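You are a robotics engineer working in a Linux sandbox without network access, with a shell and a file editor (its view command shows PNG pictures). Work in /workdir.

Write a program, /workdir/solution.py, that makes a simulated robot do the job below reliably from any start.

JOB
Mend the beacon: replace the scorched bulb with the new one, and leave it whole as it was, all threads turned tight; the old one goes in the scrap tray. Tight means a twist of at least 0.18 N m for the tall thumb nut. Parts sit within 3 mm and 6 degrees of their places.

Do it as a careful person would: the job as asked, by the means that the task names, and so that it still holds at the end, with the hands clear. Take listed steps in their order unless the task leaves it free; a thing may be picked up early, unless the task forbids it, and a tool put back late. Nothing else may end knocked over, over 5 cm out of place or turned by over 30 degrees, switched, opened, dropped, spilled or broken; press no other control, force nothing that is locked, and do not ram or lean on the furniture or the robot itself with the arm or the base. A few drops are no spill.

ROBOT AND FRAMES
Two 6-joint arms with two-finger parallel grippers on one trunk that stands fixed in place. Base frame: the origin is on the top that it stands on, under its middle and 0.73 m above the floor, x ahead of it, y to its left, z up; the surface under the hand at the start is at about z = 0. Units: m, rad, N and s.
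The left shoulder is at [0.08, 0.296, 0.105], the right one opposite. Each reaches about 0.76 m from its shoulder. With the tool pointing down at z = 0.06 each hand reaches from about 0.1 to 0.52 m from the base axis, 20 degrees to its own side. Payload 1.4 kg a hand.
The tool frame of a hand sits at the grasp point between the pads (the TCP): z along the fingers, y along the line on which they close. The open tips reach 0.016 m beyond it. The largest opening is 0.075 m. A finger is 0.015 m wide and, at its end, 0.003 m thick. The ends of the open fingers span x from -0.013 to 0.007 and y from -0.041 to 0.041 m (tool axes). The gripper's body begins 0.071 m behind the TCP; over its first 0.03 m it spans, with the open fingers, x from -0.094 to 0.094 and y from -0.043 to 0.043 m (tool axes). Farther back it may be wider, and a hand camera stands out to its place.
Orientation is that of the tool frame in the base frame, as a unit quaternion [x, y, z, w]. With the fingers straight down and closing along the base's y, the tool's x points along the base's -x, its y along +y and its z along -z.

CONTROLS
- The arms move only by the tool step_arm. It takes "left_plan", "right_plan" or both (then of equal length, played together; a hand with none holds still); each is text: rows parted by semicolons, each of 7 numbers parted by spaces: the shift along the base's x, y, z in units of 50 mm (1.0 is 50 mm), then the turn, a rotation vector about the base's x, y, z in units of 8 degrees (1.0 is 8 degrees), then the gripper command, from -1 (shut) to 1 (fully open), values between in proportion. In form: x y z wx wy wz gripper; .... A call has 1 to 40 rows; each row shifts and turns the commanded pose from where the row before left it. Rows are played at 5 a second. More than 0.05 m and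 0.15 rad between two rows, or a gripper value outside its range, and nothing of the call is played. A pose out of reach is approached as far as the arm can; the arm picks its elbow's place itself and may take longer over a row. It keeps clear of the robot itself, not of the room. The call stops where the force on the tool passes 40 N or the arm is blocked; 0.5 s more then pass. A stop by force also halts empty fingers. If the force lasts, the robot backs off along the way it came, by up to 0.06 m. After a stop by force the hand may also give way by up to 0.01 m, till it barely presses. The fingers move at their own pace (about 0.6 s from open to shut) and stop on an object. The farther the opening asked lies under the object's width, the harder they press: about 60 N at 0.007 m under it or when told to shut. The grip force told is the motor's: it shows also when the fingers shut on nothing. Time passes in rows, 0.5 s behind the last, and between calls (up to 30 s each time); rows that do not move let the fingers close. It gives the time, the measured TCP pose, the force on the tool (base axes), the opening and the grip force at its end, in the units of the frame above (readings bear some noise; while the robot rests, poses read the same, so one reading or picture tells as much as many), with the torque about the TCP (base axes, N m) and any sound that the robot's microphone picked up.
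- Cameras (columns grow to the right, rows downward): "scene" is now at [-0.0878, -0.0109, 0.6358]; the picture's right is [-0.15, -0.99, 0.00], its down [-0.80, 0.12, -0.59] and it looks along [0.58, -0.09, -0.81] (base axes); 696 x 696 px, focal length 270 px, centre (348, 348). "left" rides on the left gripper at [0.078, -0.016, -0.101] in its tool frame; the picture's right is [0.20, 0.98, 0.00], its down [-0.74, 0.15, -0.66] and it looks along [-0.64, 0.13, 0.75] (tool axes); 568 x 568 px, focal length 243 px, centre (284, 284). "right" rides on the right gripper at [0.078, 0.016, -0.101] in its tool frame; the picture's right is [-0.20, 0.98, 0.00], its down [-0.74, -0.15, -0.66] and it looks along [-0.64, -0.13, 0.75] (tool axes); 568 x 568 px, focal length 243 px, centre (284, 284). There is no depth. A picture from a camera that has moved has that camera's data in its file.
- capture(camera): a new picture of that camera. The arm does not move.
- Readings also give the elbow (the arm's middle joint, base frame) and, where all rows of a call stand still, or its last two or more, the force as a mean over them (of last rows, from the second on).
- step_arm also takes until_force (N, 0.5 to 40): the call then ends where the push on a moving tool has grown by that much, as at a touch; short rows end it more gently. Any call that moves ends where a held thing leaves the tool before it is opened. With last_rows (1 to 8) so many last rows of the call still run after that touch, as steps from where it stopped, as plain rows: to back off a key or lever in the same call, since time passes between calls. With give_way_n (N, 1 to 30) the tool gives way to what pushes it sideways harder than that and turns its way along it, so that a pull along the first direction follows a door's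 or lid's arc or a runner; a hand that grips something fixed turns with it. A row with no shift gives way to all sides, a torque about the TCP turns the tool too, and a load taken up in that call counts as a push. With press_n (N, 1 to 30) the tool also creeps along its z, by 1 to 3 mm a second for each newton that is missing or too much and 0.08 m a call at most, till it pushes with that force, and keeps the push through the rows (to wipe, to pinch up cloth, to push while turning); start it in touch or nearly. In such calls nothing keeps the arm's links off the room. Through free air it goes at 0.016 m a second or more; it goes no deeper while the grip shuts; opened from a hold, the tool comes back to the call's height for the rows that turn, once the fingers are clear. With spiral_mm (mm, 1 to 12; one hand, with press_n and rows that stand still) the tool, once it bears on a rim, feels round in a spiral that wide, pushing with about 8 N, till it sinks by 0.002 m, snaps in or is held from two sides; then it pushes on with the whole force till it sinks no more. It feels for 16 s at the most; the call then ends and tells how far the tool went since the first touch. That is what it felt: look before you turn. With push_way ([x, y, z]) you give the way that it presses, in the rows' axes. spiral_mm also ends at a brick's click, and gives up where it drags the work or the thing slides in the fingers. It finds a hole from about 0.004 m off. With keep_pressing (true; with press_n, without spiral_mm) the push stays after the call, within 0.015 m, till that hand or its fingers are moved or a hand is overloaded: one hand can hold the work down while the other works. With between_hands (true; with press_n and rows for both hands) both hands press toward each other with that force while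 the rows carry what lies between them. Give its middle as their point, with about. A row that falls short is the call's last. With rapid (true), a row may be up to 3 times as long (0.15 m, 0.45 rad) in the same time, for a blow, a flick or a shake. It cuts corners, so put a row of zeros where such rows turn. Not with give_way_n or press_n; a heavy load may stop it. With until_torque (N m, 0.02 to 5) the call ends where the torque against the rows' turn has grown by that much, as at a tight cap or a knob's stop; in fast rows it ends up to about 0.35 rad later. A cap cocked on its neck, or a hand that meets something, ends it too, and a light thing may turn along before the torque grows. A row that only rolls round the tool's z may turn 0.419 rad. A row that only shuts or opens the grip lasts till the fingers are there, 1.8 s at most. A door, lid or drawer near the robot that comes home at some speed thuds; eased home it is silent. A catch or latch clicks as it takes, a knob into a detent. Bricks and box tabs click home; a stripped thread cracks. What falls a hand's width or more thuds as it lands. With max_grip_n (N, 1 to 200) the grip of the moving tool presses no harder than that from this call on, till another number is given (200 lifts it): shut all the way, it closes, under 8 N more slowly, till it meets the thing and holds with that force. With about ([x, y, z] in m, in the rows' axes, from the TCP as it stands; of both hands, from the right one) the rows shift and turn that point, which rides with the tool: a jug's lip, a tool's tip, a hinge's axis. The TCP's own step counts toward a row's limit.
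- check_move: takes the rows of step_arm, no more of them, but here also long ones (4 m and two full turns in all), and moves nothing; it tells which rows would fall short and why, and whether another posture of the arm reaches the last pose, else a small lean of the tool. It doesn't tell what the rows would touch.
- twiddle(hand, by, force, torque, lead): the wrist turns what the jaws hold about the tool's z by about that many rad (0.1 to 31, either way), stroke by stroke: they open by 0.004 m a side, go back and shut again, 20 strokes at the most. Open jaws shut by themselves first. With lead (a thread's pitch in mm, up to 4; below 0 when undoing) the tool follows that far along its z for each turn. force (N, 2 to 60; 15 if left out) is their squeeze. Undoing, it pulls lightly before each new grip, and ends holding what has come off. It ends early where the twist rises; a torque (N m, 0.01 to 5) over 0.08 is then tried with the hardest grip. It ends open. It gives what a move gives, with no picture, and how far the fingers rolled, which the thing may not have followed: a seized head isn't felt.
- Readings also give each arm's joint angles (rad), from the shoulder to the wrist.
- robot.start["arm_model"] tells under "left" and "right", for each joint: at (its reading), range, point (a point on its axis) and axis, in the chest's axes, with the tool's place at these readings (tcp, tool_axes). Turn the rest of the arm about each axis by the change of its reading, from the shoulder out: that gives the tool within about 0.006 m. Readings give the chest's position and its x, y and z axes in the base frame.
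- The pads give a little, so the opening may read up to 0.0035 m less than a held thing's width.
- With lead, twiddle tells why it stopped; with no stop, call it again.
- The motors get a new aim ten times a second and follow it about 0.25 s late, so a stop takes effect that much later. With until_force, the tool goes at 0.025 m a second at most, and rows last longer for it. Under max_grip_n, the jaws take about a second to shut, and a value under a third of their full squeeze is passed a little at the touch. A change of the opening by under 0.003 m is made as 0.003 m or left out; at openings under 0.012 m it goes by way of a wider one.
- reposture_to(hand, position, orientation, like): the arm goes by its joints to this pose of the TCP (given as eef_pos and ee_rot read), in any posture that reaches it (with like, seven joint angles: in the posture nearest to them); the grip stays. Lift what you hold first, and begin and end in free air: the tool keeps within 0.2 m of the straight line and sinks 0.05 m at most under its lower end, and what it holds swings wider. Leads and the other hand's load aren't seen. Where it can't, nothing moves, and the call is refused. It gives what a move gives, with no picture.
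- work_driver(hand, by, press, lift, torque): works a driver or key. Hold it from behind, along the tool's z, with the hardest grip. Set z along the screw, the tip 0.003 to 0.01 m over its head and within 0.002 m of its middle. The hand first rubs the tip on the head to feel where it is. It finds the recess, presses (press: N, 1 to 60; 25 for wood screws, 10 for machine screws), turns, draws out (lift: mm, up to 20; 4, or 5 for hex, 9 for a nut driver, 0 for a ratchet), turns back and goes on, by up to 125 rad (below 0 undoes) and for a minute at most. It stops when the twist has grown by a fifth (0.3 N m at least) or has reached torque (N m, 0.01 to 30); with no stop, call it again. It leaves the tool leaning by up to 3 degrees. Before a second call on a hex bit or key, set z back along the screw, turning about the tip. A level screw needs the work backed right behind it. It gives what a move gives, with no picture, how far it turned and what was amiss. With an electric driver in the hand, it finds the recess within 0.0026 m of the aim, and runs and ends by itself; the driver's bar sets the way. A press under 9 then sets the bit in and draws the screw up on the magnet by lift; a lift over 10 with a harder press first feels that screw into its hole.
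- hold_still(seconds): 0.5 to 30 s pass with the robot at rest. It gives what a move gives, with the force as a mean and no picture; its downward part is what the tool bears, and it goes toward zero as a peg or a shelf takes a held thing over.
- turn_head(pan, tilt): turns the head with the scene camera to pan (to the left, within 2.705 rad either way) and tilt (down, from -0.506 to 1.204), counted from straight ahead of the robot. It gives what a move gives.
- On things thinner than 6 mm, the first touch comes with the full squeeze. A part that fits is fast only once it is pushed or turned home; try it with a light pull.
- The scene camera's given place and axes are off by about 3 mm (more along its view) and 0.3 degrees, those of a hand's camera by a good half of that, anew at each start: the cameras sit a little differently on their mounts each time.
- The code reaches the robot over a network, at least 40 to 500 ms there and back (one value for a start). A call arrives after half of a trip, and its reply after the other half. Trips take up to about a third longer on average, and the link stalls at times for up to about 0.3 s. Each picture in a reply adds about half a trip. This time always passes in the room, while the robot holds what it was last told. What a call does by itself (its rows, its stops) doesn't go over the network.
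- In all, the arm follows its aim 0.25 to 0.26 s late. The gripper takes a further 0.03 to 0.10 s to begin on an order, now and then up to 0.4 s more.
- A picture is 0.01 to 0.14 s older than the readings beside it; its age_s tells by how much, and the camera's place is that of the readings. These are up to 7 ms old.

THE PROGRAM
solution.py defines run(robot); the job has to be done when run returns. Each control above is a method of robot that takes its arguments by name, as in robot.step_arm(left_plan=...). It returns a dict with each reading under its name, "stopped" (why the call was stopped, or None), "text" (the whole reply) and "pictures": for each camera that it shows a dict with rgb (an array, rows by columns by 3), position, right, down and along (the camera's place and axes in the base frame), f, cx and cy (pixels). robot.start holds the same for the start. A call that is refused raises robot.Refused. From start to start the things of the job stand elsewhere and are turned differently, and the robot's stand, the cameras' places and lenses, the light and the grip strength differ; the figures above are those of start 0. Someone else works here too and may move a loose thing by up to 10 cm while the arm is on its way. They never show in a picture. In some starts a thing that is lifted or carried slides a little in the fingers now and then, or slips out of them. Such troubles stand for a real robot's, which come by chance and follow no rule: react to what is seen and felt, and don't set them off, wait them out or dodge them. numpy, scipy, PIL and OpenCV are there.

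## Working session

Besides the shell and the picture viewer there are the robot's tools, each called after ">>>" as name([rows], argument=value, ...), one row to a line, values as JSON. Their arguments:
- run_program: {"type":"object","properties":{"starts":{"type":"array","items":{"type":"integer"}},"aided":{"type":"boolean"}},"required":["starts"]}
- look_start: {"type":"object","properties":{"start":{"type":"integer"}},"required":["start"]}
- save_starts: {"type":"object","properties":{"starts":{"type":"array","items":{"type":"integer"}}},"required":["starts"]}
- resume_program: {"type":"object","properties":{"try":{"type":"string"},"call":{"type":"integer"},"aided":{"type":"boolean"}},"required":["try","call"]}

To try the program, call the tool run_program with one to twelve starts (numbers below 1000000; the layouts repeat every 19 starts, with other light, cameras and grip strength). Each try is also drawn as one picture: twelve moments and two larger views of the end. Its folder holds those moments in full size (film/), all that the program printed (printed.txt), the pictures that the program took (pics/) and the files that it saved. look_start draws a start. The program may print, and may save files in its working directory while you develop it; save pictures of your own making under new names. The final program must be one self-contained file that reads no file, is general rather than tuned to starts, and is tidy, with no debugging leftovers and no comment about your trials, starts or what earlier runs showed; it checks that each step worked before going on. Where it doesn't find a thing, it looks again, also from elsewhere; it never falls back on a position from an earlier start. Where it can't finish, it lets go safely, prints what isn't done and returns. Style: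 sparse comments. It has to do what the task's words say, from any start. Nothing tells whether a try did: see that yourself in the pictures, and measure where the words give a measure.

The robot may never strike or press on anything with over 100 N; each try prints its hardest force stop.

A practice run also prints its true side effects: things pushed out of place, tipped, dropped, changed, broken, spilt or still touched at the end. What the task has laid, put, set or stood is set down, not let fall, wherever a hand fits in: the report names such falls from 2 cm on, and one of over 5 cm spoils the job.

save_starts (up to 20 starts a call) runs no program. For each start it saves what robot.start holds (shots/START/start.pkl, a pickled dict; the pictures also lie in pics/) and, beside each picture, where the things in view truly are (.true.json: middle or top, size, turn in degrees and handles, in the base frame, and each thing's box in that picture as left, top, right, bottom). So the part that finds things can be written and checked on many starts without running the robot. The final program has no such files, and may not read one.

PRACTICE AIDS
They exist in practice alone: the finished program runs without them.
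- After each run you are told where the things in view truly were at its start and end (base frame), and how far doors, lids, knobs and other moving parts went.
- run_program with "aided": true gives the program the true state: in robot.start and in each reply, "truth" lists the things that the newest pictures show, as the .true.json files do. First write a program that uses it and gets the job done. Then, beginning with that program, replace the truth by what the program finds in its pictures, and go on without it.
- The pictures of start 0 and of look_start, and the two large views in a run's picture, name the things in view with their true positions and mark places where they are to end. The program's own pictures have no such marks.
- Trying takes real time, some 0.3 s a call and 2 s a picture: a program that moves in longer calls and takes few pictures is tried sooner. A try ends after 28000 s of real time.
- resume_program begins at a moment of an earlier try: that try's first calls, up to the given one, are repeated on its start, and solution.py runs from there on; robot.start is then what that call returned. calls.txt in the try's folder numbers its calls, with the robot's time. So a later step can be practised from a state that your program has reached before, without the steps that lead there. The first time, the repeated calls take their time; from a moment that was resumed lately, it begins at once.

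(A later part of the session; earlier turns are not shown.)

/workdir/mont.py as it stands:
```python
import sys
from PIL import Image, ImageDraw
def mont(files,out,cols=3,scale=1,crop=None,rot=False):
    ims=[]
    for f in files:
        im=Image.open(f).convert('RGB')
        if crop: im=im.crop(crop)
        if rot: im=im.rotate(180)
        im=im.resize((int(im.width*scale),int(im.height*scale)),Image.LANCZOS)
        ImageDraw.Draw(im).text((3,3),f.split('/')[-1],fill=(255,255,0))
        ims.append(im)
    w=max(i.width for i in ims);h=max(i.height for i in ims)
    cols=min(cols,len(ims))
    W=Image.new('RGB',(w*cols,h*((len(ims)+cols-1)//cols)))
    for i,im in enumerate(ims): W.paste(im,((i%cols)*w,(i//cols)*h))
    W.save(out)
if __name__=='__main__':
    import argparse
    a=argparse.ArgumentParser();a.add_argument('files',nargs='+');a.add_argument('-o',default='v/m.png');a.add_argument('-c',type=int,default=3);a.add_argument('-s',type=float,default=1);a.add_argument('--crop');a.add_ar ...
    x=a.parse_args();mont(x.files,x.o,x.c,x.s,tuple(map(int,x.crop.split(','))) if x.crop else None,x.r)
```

View /workdir/v/m.png

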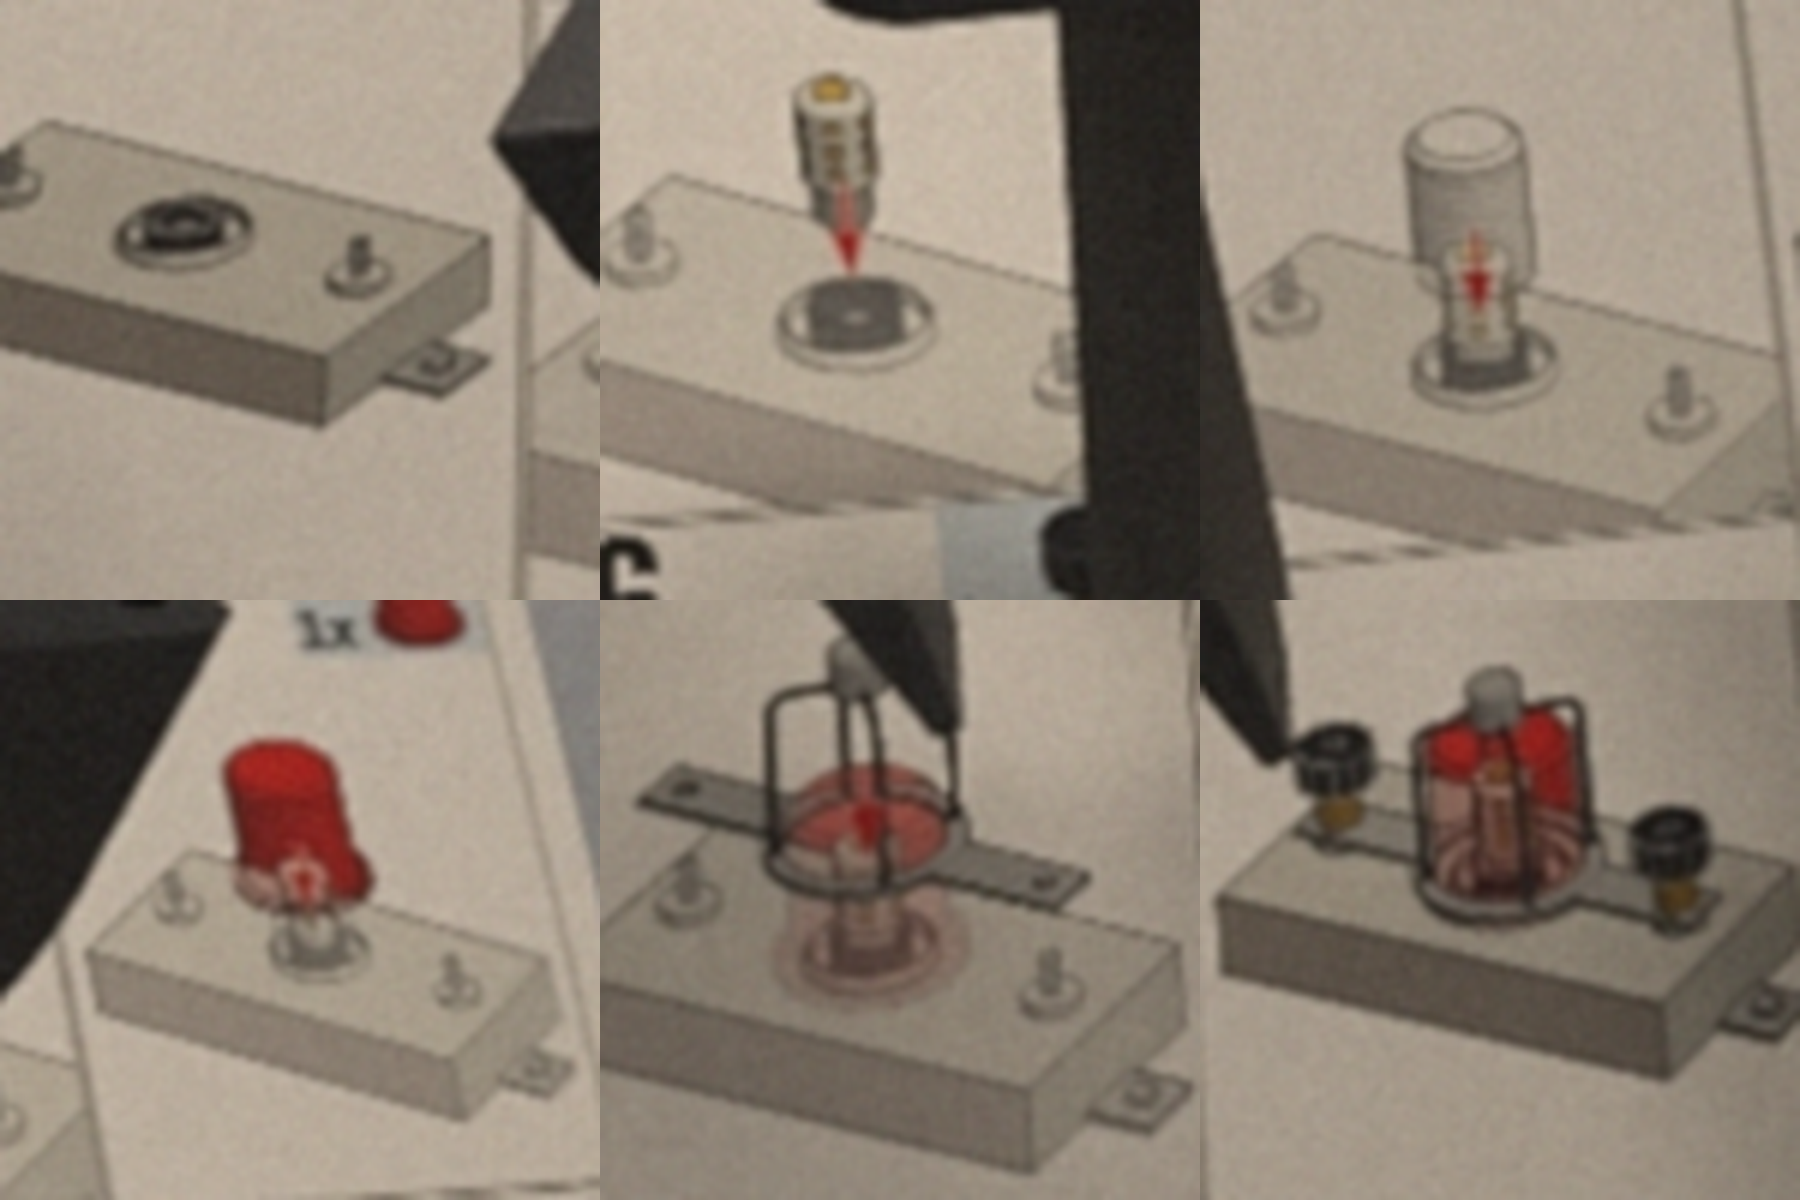

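```bash
cd /workdir; cat > kin.py <<'EOF'
import numpy as np, pickle
from scipy.spatial.transform import Rotation as Rot
DOWN=np.array([[-1,0,0],[0,1,0],[0,0,-1.]])
def rv(v): return Rot.from_rotvec(v).as_matrix()
class Kin:
    def __init__(s,start,h):
        m=start['arm_model'][h]; k=[0,1,3,4,5,6]
        s.at=np.array(m['at'])[k]; s.rng=np.array(m['range'])[k]
        s.pt=np.array(m['point'])[k]+start['chest position']; s.ax=np.array(m['axis'])[k]
        s.ax/=np.linalg.norm(s.ax,axis=1)[:,None]
        s.p=np.array(m['tcp'])+start['chest position']
        u,_,v=np.linalg.svd(np.array(m['tool_axes']).T); s.R=u@v
    def fk(s,q,jac=False):
        R=np.eye(3);t=np.zeros(3);A=[];P=[]
        for i in range(6):
            A.append(R@s.ax[i]);P.append(R@s.pt[i]+t)
            r=rv(s.ax[i]*(q[i]-s.at[i])); t=t+R@(s.pt[i]-r@s.pt[i]); R=R@r
        p=R@s.p+t
        if jac:
            A=np.array(A);P=np.array(P)
            return p,R@s.R,np.vstack([np.cross(A,p-P).T,A.T]),P
        return p,R@s.R
    def ik(s,p,R,q=None):
        q=np.array(s.at if q is None else q,float)
        for i in range(60):
            a,B,J,_=s.fk(q,True)
            e=np.r_[p-a,Rot.from_matrix(R@B.T).as_rotvec()]
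            if np.abs(e).max()<1e-5:break
            d=np.linalg.solve(J.T@J+1e-5*np.eye(6),J.T@e); q+=d*min(1,0.4/np.abs(d).max())
        return q,min((q-s.rng[:,0]).min(),(s.rng[:,1]-q).min()) if i<59 else -9
if __name__=='__main__':
    st=pickle.load(open('shots/2/start.pkl','rb'))
    K=Kin(st,'right')
    print(K.fk(np.array([0.108, 0.195, 1.422, 1.524, 1.566, 0.11])))
    print(np.round(K.R,3))
    for r in np.arange(0.1,0.56,0.05):
        print('r %.2f'%r,end=' ')
        for z in [0.01,0.05,0.1,0.13,0.15,0.17,0.19,0.21]:
            q,m=K.ik(np.array([0.06+r,-0.3,z]),DOWN); print('%5.2f(%5.2f)'%(q[3],m),end=' ')
        print()
EOF
python kin.py; cat runs/002_start2/pics/015_right.json
```

```text
(array([ 0.33297025, -0.26477783,  0.1725329 ]), array([[-9.99998018e-01,  1.98955855e-03,  7.98857582e-05],
       [ 1.98992141e-03,  9.99986341e-01,  4.83302862e-03],
       [-7.02690737e-05,  4.83317801e-03, -9.99988318e-01]]))
[[-1.     0.006 -0.024]
 [ 0.006  1.     0.004]
 [ 0.024  0.004 -1.   ]]
r 0.10  0.94( 0.43)  1.14( 0.40)  1.35( 0.19)  1.46( 0.07)  1.54(-0.00)  1.61(-0.07)  1.68(-0.14)  1.75(-0.22) 
r 0.15  0.86( 0.58)  1.05( 0.49)  1.26( 0.27)  1.38( 0.15)  1.46( 0.08)  1.54( 0.00)  1.61(-0.08)  1.69(-0.15) 
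r 0.20  0.84( 0.70)  1.01( 0.52)  1.22( 0.31)  1.34( 0.19)  1.42( 0.12)  1.50( 0.04)  1.58(-0.04)  1.66(-0.12) 
r 0.25  0.86( 0.68)  1.02( 0.51)  1.22( 0.32)  1.34( 0.20)  1.42( 0.12)  1.50( 0.04)  1.58(-0.05)  1.67(-0.13) 
r 0.30  0.91( 0.62)  1.06( 0.47)  1.26( 0.28)  1.37( 0.16)  1.46( 0.08)  1.54(-0.00)  1.63(-0.09)  1.73(-0.19) 
r 0.35  1.00( 0.53)  1.14( 0.39)  1.33( 0.20)  1.46( 0.08)  1.55(-0.01)  1.64(-0.11)  1.75(-0.22)  1.90(-0.37) 
r 0.40  1.13( 0.41)  1.27( 0.27)  1.48( 0.06)  1.63(-0.10)  1.77(-0.24)  1.77(-9.00)  1.86(-9.00)  1.89(-9.00) 
r 0.45  1.34( 0.20)  1.53( 0.01)  1.67(-9.00)  1.72(-9.00)  1.75(-9.00)  1.78(-9.00)  1.81(-9.00)  1.83(-9.00) 
r 0.50  1.43(-9.00)  1.54(-9.00)  1.63(-9.00)  1.67(-9.00)  1.70(-9.00)  1.73(-9.00)  1.76(-9.00)  1.79(-9.00) 
r 0.55  1.44(-9.00)  1.52(-9.00)  1.59(-9.00)  1.64(-9.00)  1.67(-9.00)  1.69(-9.00)  1.72(-9.00)  1.75(-9.00) 
{"position": [0.1741, 0.0263, 0.2315], "right": [0.2071, 0.9784, 0.0025], "down": [0.7379, -0.1578, 0.6563], "along": [0.6424, -0.134, -0.7545], "f": 242.6, "cx": 284.0, "cy": 284.0, "age_s": 0.048}
```

View /workdir/runs/002_start2/film.png

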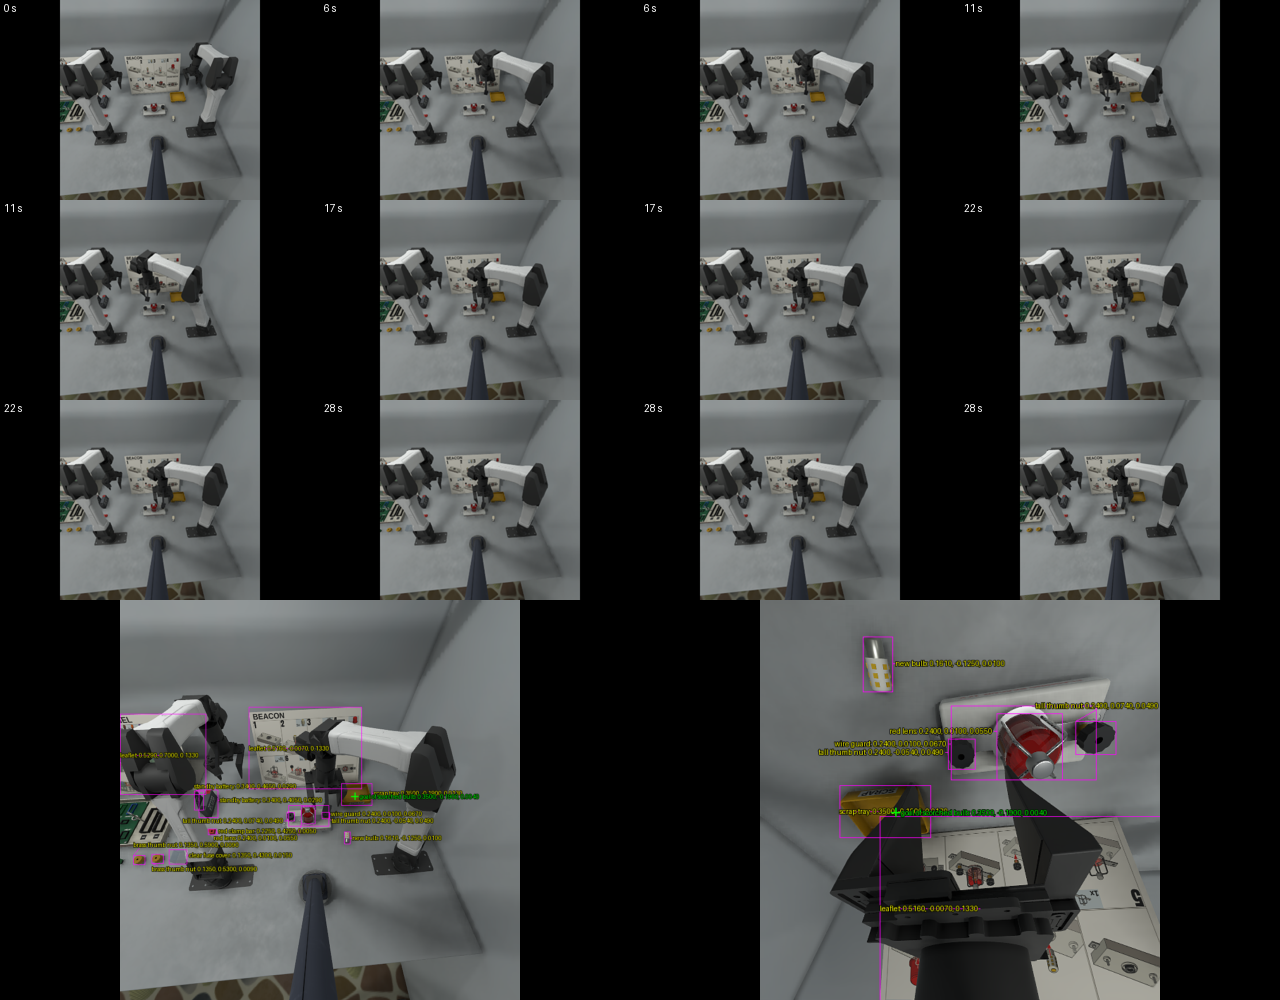

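```bash
cd /workdir; cat > dev.py <<'EOF'
import numpy as np, os, pickle, time, sys
sys.path.insert(0,'/workdir')
from kin import *
def Rz(a): return rv([0,0,a])
def Ry(a): return rv([0,a,0])
def Rx(a): return rv([a,0,0])
BASE={'left':np.array([0.06,0.3]),'right':np.array([0.06,-0.3])}
class D:
    def __init__(s,robot):
        s.b=robot; s.r=robot.start; s.log=[]; s.g={'left':1,'right':1}
    def pose(s,h):
        r=s.r; return np.array(r[h+'_eef_pos']), Rot.from_quat(r[h+'_ee_rot']).as_matrix()
    def ori(s,h,p,tilt=0,roll=0,side=0):
        d=np.array(p[:2])-BASE[h]; a=np.arctan2(d[1],d[0])
        return Rz(a)@Ry(-tilt)@Rx(side)@Rz(roll)@DOWN
    def go(s,h,p,R,g=None,v=0.03,hold=0,**k):
        if g is not None: s.g[h]=g
        p0,R0=s.pose(h)
        d=np.array(p)-p0; w=Rot.from_matrix(R@R0.T).as_rotvec()
        n=int(max(np.linalg.norm(d)/v,np.linalg.norm(w)/0.12))+1
        row=' '.join('%.4f'%v for v in list(d/n/0.05)+list(w/n/np.radians(8))+[s.g[h]])
        r=s.b.step_arm(**{h+'_plan':';'.join([row]*n+['0 0 0 0 0 0 %f'%s.g[h]]*hold)},**k)
        s.r=r
        p1,R1=s.pose(h)
        print('go',h,np.round(p,4),'err',np.round(p1-p,4),np.round(np.degrees(Rot.from_matrix(R1@R.T).as_rotvec()),2),r['stopped'],r['t'],'F',r[h+'_contact_force'],r[h+'_gripper_width'],[k for k in r if 'reach' in k])
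        return r
    def snap(s,c,tag=''):
        r=s.b.capture(camera=c)
        s.log.append(dict(cam=c,tag=tag,pic=r['pictures'][c],r={k:v for k,v in s.r.items() if k not in('pictures',)},truth=r.get('truth')))
        return r['pictures'][c]
    def save(s): pickle.dump(dict(log=s.log,start={k:v for k,v in s.b.start.items() if k!='pictures'}),open('log.pkl','wb'))
EOF
cat > solution.py <<'EOF'
import sys; sys.path.insert(0,'/workdir')
from dev import *
def run(robot):
    d=D(robot)
    c=np.array([t for t in robot.start['truth'] if t['name']=='red lens'][0]['centre'][:2])
    for h,sg in (('right',-1),('left',1)):
        home=np.array([0.25,0.27*sg,0.15]); d.go(h,home,d.ori(h,home))
    for h,sg in (('right',-1),('left',1)):
        u=c-BASE[h]; u/=np.linalg.norm(u); t=np.array([-u[1],u[0]])
        for (a,b,z,tilt,roll,side) in [(0,0,0.16,0.3,0,0),(0,0,0.13,0.3,0,0),(0.04,0,0.13,0.5,0,0),(-0.04,0,0.13,0.1,0,0),(-0.03,0,0.13,0.1,0.7,0),(-0.03,0,0.13,0.1,1.4,0),(-0.03,0,0.13,0.1,0,0),(-0.03,0,0.13,0.1,-0.7,0),(-0.03,0,0.13,0.1,-1.4,0),(-0.03,0,0.13,0.1,0,0),(-0.02,0.04,0.13,0.2,0,0.3),(-0.02,-0.04,0.13,0.2,0,-0.3),(-0.02,0,0.13,0.2,0,0),(-0.08,0,0.13,0.2,0,0),(-0.09,0,0.08,0.4,0,0),(-0.09,0,0.13,0.4,0,0)]:
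            p=np.r_[c+a*u+b*t,z]
            d.go(h,p,d.ori(h,p,tilt,roll,side),hold=1); d.snap(h)
        home=np.array([0.25,0.27*sg,0.15]); d.go(h,home,d.ori(h,home))
    p=np.array([0.2,-0.1,0.17]); d.go('right',p,Ry(-0.2)@DOWN)
    p=np.array([0.2,0.03,0.2]); d.go('left',p,Rz(-1.57)@Ry(-0.9)@DOWN); d.snap('left','grip')
    p=np.array([0.2,-0.1,0.17]); d.go('right',p,Ry(-0.2)@DOWN,g=-1,hold=4);d.snap('left','grip');d.snap('right','shut')
    d.save()
EOF
```

```text
(no output)
```

>>> run_program(starts=[2], aided=true)

```text
start 2: the program ran to its end; ended at 94 s after 74 calls; force stops 0; side effects: none; picture: runs/003_start2/film.png
truly, at the start (base frame, m): red lens middle [0.24, 0.01, 0.055], turned -90.0 degrees; wire guard middle [0.24, 0.01, 0.067], turned -90.0 degrees; new bulb middle [0.161, -0.125, 0.01], turned -11.0 degrees; tall thumb nut middle [0.24, 0.074, 0.049], turned -90.0 degrees; tall thumb nut middle [0.24, -0.054, 0.049], turned -90.0 degrees; scrap tray inside top [0.35, -0.19, 0.004], turned -90.0 degrees; standby battery middle [0.34, 0.405, 0.029], turned -90.0 degrees; scrap tray middle [0.35, -0.19, 0.013], turned -90.0 degrees; standby battery middle [0.34, 0.465, 0.029], turned -90.0 degrees; red clamp bar middle [0.225, 0.425, 0.005], turned -90.0 degrees; clear fuse cover middle [0.135, 0.43, 0.015], turned -90.0 degrees; leaflet middle [0.516, -0.007, 0.133], turned -89.0 degrees; brass thumb nut middle [0.135, 0.53, 0.009], turned 90.0 degrees; brass thumb nut middle [0.135, 0.59, 0.009], turned 90.0 degrees; leaflet middle [0.529, 0.7, 0.133], turned -90.0 degrees
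truly, at the end (base frame, m): red lens middle [0.24, 0.01, 0.055], turned -90.0 degrees; wire guard middle [0.24, 0.01, 0.067], turned -90.0 degrees; new bulb middle [0.161, -0.125, 0.01], turned -11.0 degrees; tall thumb nut middle [0.24, 0.074, 0.049], turned -90.0 degrees; tall thumb nut middle [0.24, -0.054, 0.049], turned -90.0 degrees; scrap tray inside top [0.35, -0.19, 0.004], turned -90.0 degrees; scrap tray middle [0.35, -0.19, 0.013], turned -90.0 degrees; leaflet middle [0.516, -0.007, 0.133], turned -89.0 degrees; standby battery middle [0.34, 0.405, 0.029], turned -90.0 degrees; red clamp bar middle [0.225, 0.425, 0.005], turned -90.0 degrees; clear fuse cover middle [0.135, 0.43, 0.015], turned -90.0 degrees
 None 41.8 F [-1.5, -3.0, -3.8] 0.075 []
go right [ 0.25 -0.27  0.15] err [-0.0001  0.0045  0.0013] [ 0.26 -0.32  0.32] None 44.7 F [-2.9, 0.3, -2.5] 0.075 []
go left [0.24 0.01 0.16] err [-0.0021  0.002   0.0009] [0.21 0.43 0.76] None 47.5 F [-1.3, 3.3, -1.9] 0.075 []
go left [0.24 0.01 0.13] err [ 0.0007 -0.0019  0.0015] [-0.14 -0.28 -0.43] None 49.2 F [1.5, -2.0, 2.0] 0.075 []
go left [ 0.2611 -0.024   0.13  ] err [ 0.0009  0.0002 -0.0014] [ 0.27  0.14 -0.08] None 50.9 F [1.8, -1.7, 0.0] 0.075 []
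go left [0.2189 0.044  0.13  ] err [0.0001 0.0001 0.002 ] [-0.51 -0.29 -0.09] None 53.0 F [-2.7, 3.8, -2.7] 0.075 []
go left [0.2242 0.0355 0.13  ] err [-0.001  -0.0004  0.    ] [ 0.08 -0.18 -0.47] None 55.6 F [0.7, -1.2, 0.3] 0.075 []
go left [0.2242 0.0355 0.13  ] err [ 0.0009  0.0001 -0.0014] [ 0.25  0.36 -0.24] None 58.1 F [1.4, -2.0, 1.9] 0.075 []
go left [0.2242 0.0355 0.13  ] err [0.0001 0.0013 0.0004] [-0.25  0.52  0.96] None 61.8 F [-0.3, 1.2, -0.6] 0.075 []
go left [0.2242 0.0355 0.13  ] err [-0.0005 -0.0009 -0.0008] [0.1  0.13 0.24] None 64.3 F [1.7, -2.3, 0.4] 0.075 []
go left [0.2242 0.0355 0.13  ] err [ 0.0004  0.0002 -0.0001] [ 0.05  0.2  -0.21] None 66.9 F [1.1, -1.0, 0.8] 0.075 []
go left [0.2242 0.0355 0.13  ] err [-0.0003  0.0002  0.0002] [ 0.32 -0.51 -0.73] None 70.6 F [-2.1, 0.6, -0.6] 0.075 []
go left [0.2634 0.0481 0.13  ] err [-0.      0.0016  0.0008] [-0.12  0.57  0.26] None 72.5 F [1.1, -0.4, 0.7] 0.075 []
go left [0.1955 0.0059 0.13  ] err [-0.0003 -0.0014 -0.0004] [ 0.26 -0.55  0.85] None 75.1 F [-1.4, 2.7, -1.3] 0.075 []
go left [0.2295 0.027  0.13  ] err [ 0.0008 -0.0012 -0.0015] [-0.22  0.5  -0.89] None 77.0 F [4.5, -5.0, 2.0] 0.075 []
go left [0.1978 0.078  0.13  ] err [ 0.0003  0.0004 -0.0004] [0.02 0.16 0.08] None 78.9 F [2.5, -1.2, 1.5] 0.075 []
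go left [0.1925 0.0865 0.08  ] err [0.0001 0.0002 0.0033] [ 0.22 -0.13  0.28] None 80.6 F [2.9, -2.0, 2.0] 0.075 []
go left [0.1925 0.0865 0.13  ] err [-0.0011  0.001  -0.0037] [-0.1  -0.24  0.21] None 82.3 F [1.0, -1.4, -0.9] 0.075 []
go left [0.25 0.27 0.15] err [-0.0004 -0.0016  0.0012] [-0.39 -0.54 -0.09] None 85.1 F [-3.1, -0.9, -3.3] 0.075 []
go right [ 0.2  -0.1   0.17] err [-0.0026 -0.005  -0.0013] [-0.22  0.32 -0.14] None 87.2 F [0.3, -3.0, -3.2] 0.075 []
go left [0.2  0.03 0.2 ] err [0.0005 0.002  0.0021] [ 0.39 -0.23  0.78] None 90.8 F [-1.7, 1.9, -3.2] 0.075 []
go right [ 0.2  -0.1   0.17] err [0.0005 0.0002 0.0001] [-0.1  -0.02 -0.13] None 93.0 F [-0.5, -1.9, -1.1] 0.0 []
```

```bash
cd /workdir; P=runs/003_start2/pics; ls $P/*.png | tr '\n' ' '; python mont.py $(ls $P/*.png | tail -3) -r -s 1.1 -o v/m1.png;  python mont.py $(ls $P/*right.png | sed -n '2,17p') -r -s 0.8 -c 4 --crop 0,0,568,400 -o v/m2.png
```

```text
runs/003_start2/pics/000_left.png runs/003_start2/pics/000_right.png runs/003_start2/pics/000_scene.png runs/003_start2/pics/005_right.png runs/003_start2/pics/007_right.png runs/003_start2/pics/009_right.png runs/003_start2/pics/012_right.png runs/003_start2/pics/014_right.png runs/003_start2/pics/017_right.png runs/003_start2/pics/019_right.png runs/003_start2/pics/022_right.png runs/003_start2/pics/024_right.png runs/003_start2/pics/027_right.png runs/003_start2/pics/029_right.png runs/003_start2/pics/031_right.png runs/003_start2/pics/034_right.png runs/003_start2/pics/036_right.png runs/003_start2/pics/038_right.png runs/003_start2/pics/041_right.png runs/003_start2/pics/045_left.png runs/003_start2/pics/047_left.png runs/003_start2/pics/049_left.png runs/003_start2/pics/052_left.png runs/003_start2/pics/054_left.png runs/003_start2/pics/057_left.png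 runs/003_start2/pics/059_left.png runs/003_start2/pics/062_left.png runs/003_start2/pics/064_left.png runs/003_start2/pics/067_left.png runs/003_start2/pics/069_left.png runs/003_start2/pics/071_left.png runs/003_start2/pics/074_left.png runs/003_start2/pics/076_left.png runs/003_start2/pics/078_left.png runs/003_start2/pics/081_left.png runs/003_start2/pics/086_left.png runs/003_start2/pics/088_left.png runs/003_start2/pics/089_right.png 
```

View /workdir/v/m1.png

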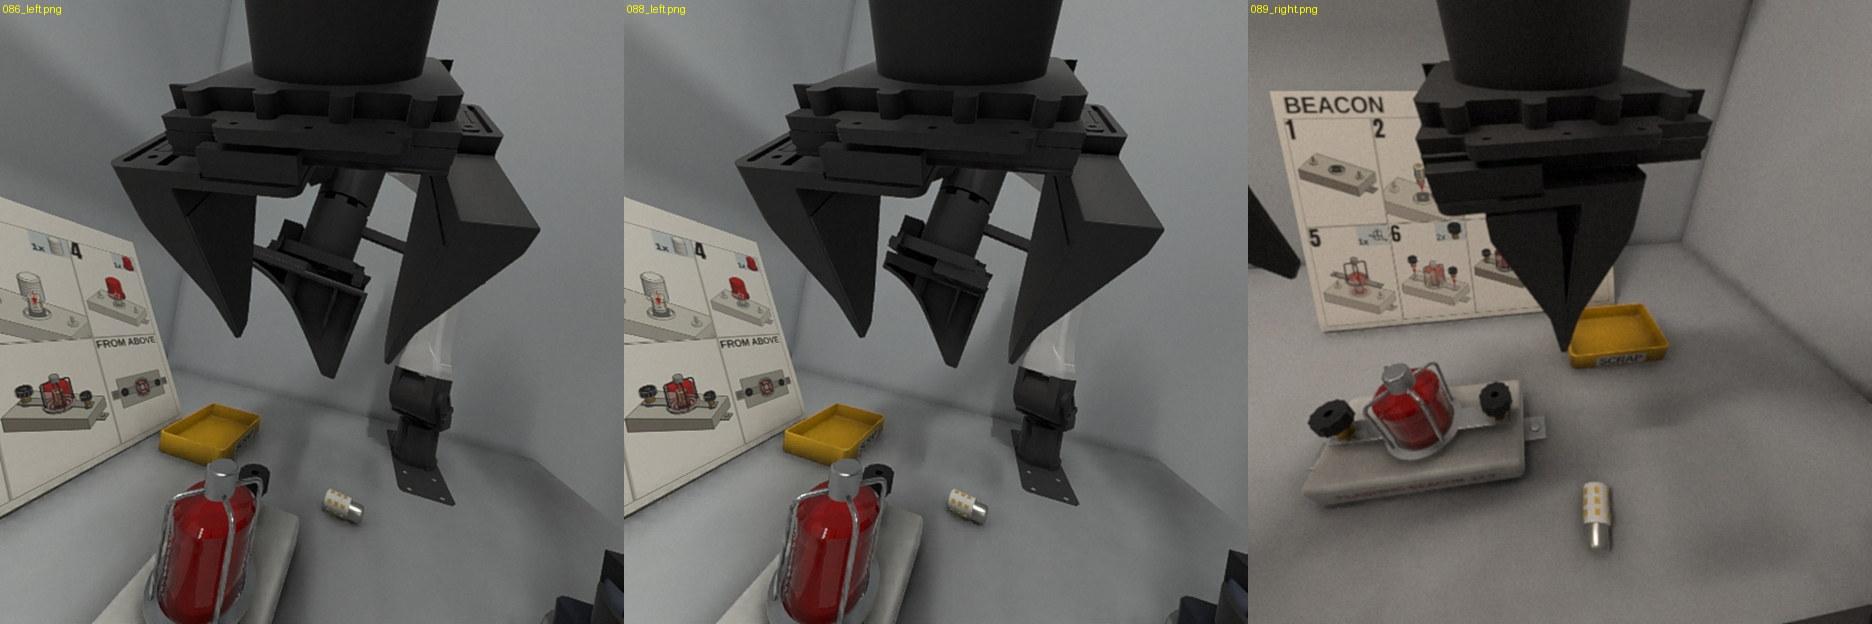

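View /workdir/v/m2.png

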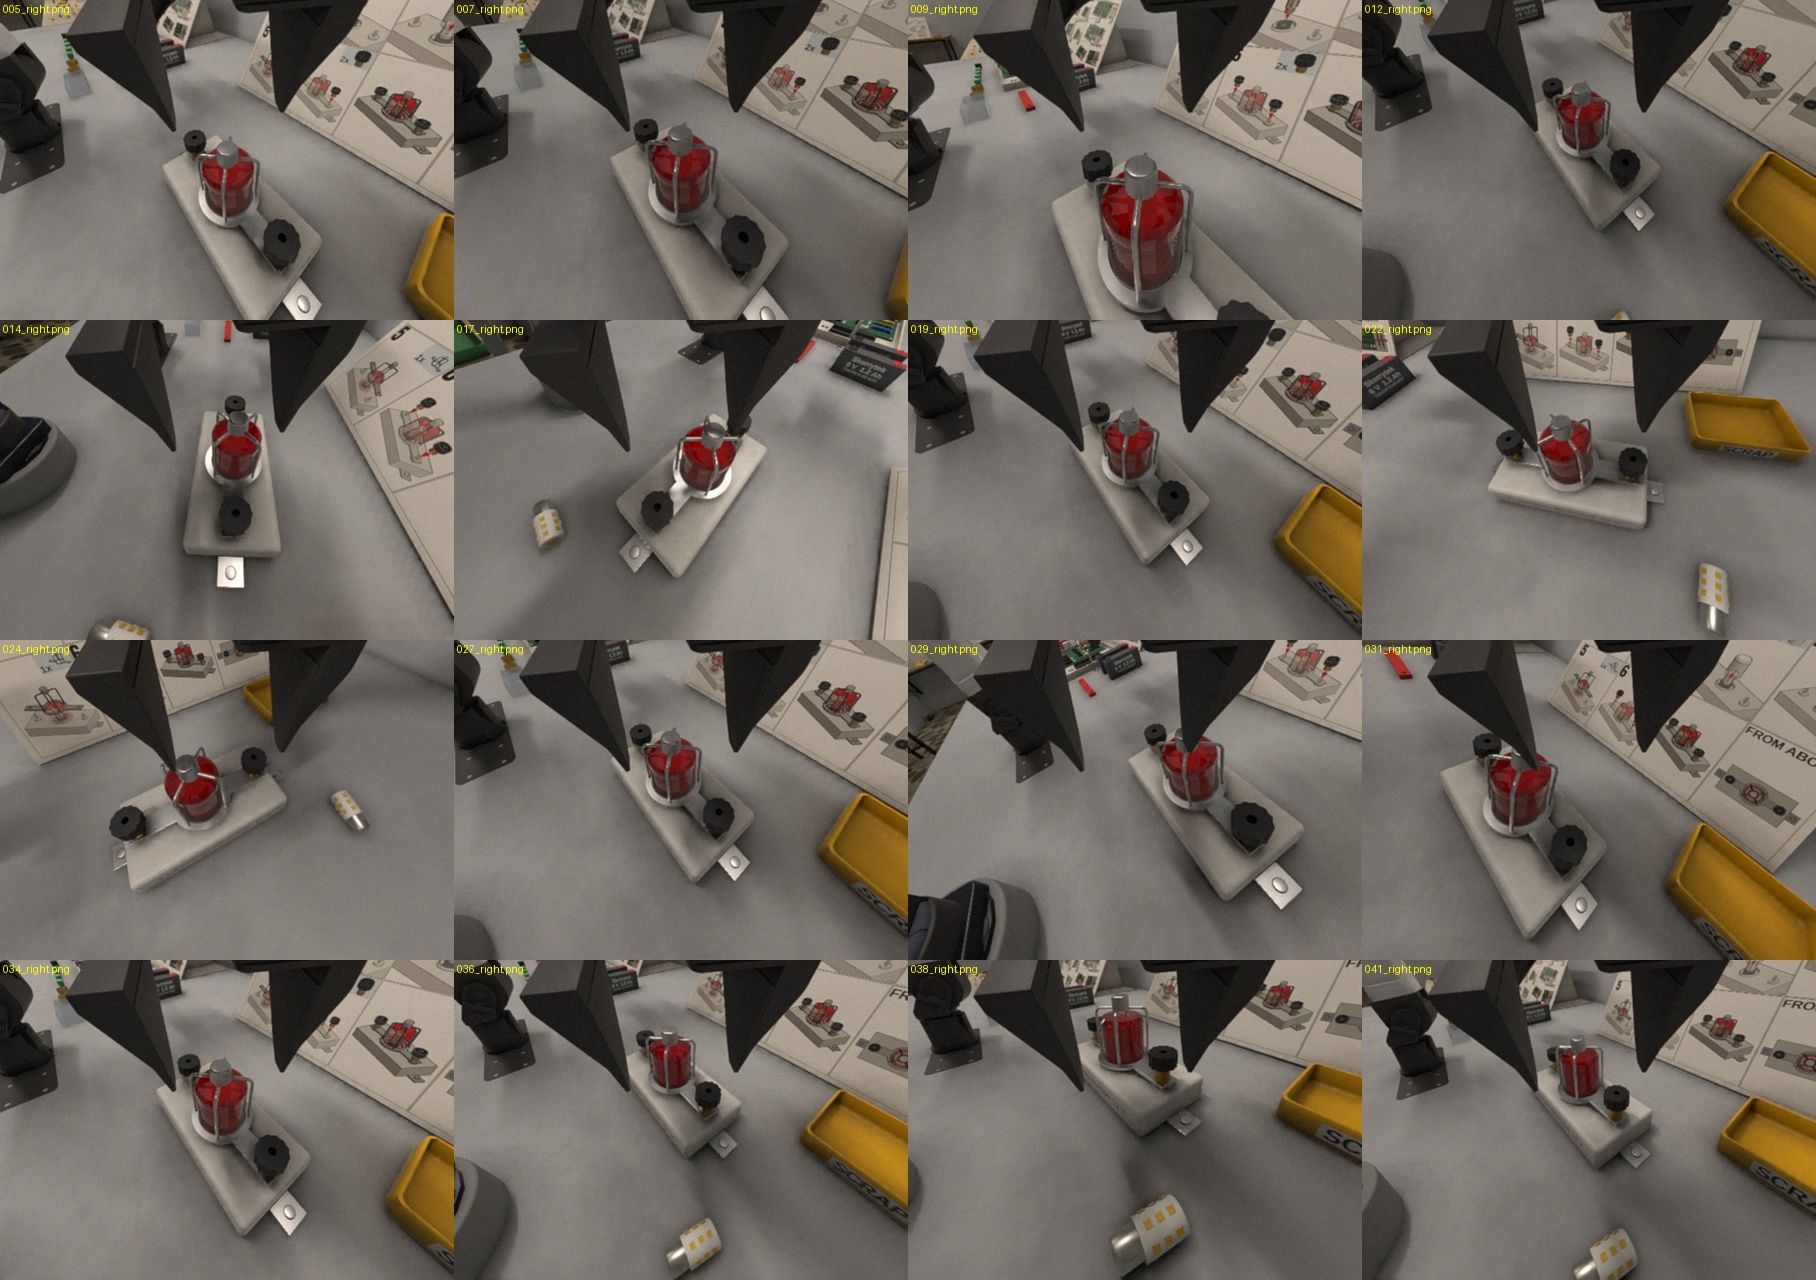

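```bash
cd /workdir; python -c "
from PIL import Image
P='runs/003_start2/pics/'
W=Image.new('RGB',(1800,900))
a=Image.open(P+'038_right.png').rotate(180).crop((200,195,380,375)).resize((900,900),Image.BICUBIC)
b=Image.open(P+'009_right.png').rotate(180).crop((160,340,388,568)).resize((900,900),Image.BICUBIC)
W.paste(a,(0,0));W.paste(b,(900,0));W.save('v/m.png')"
```

```text
(no output)
```

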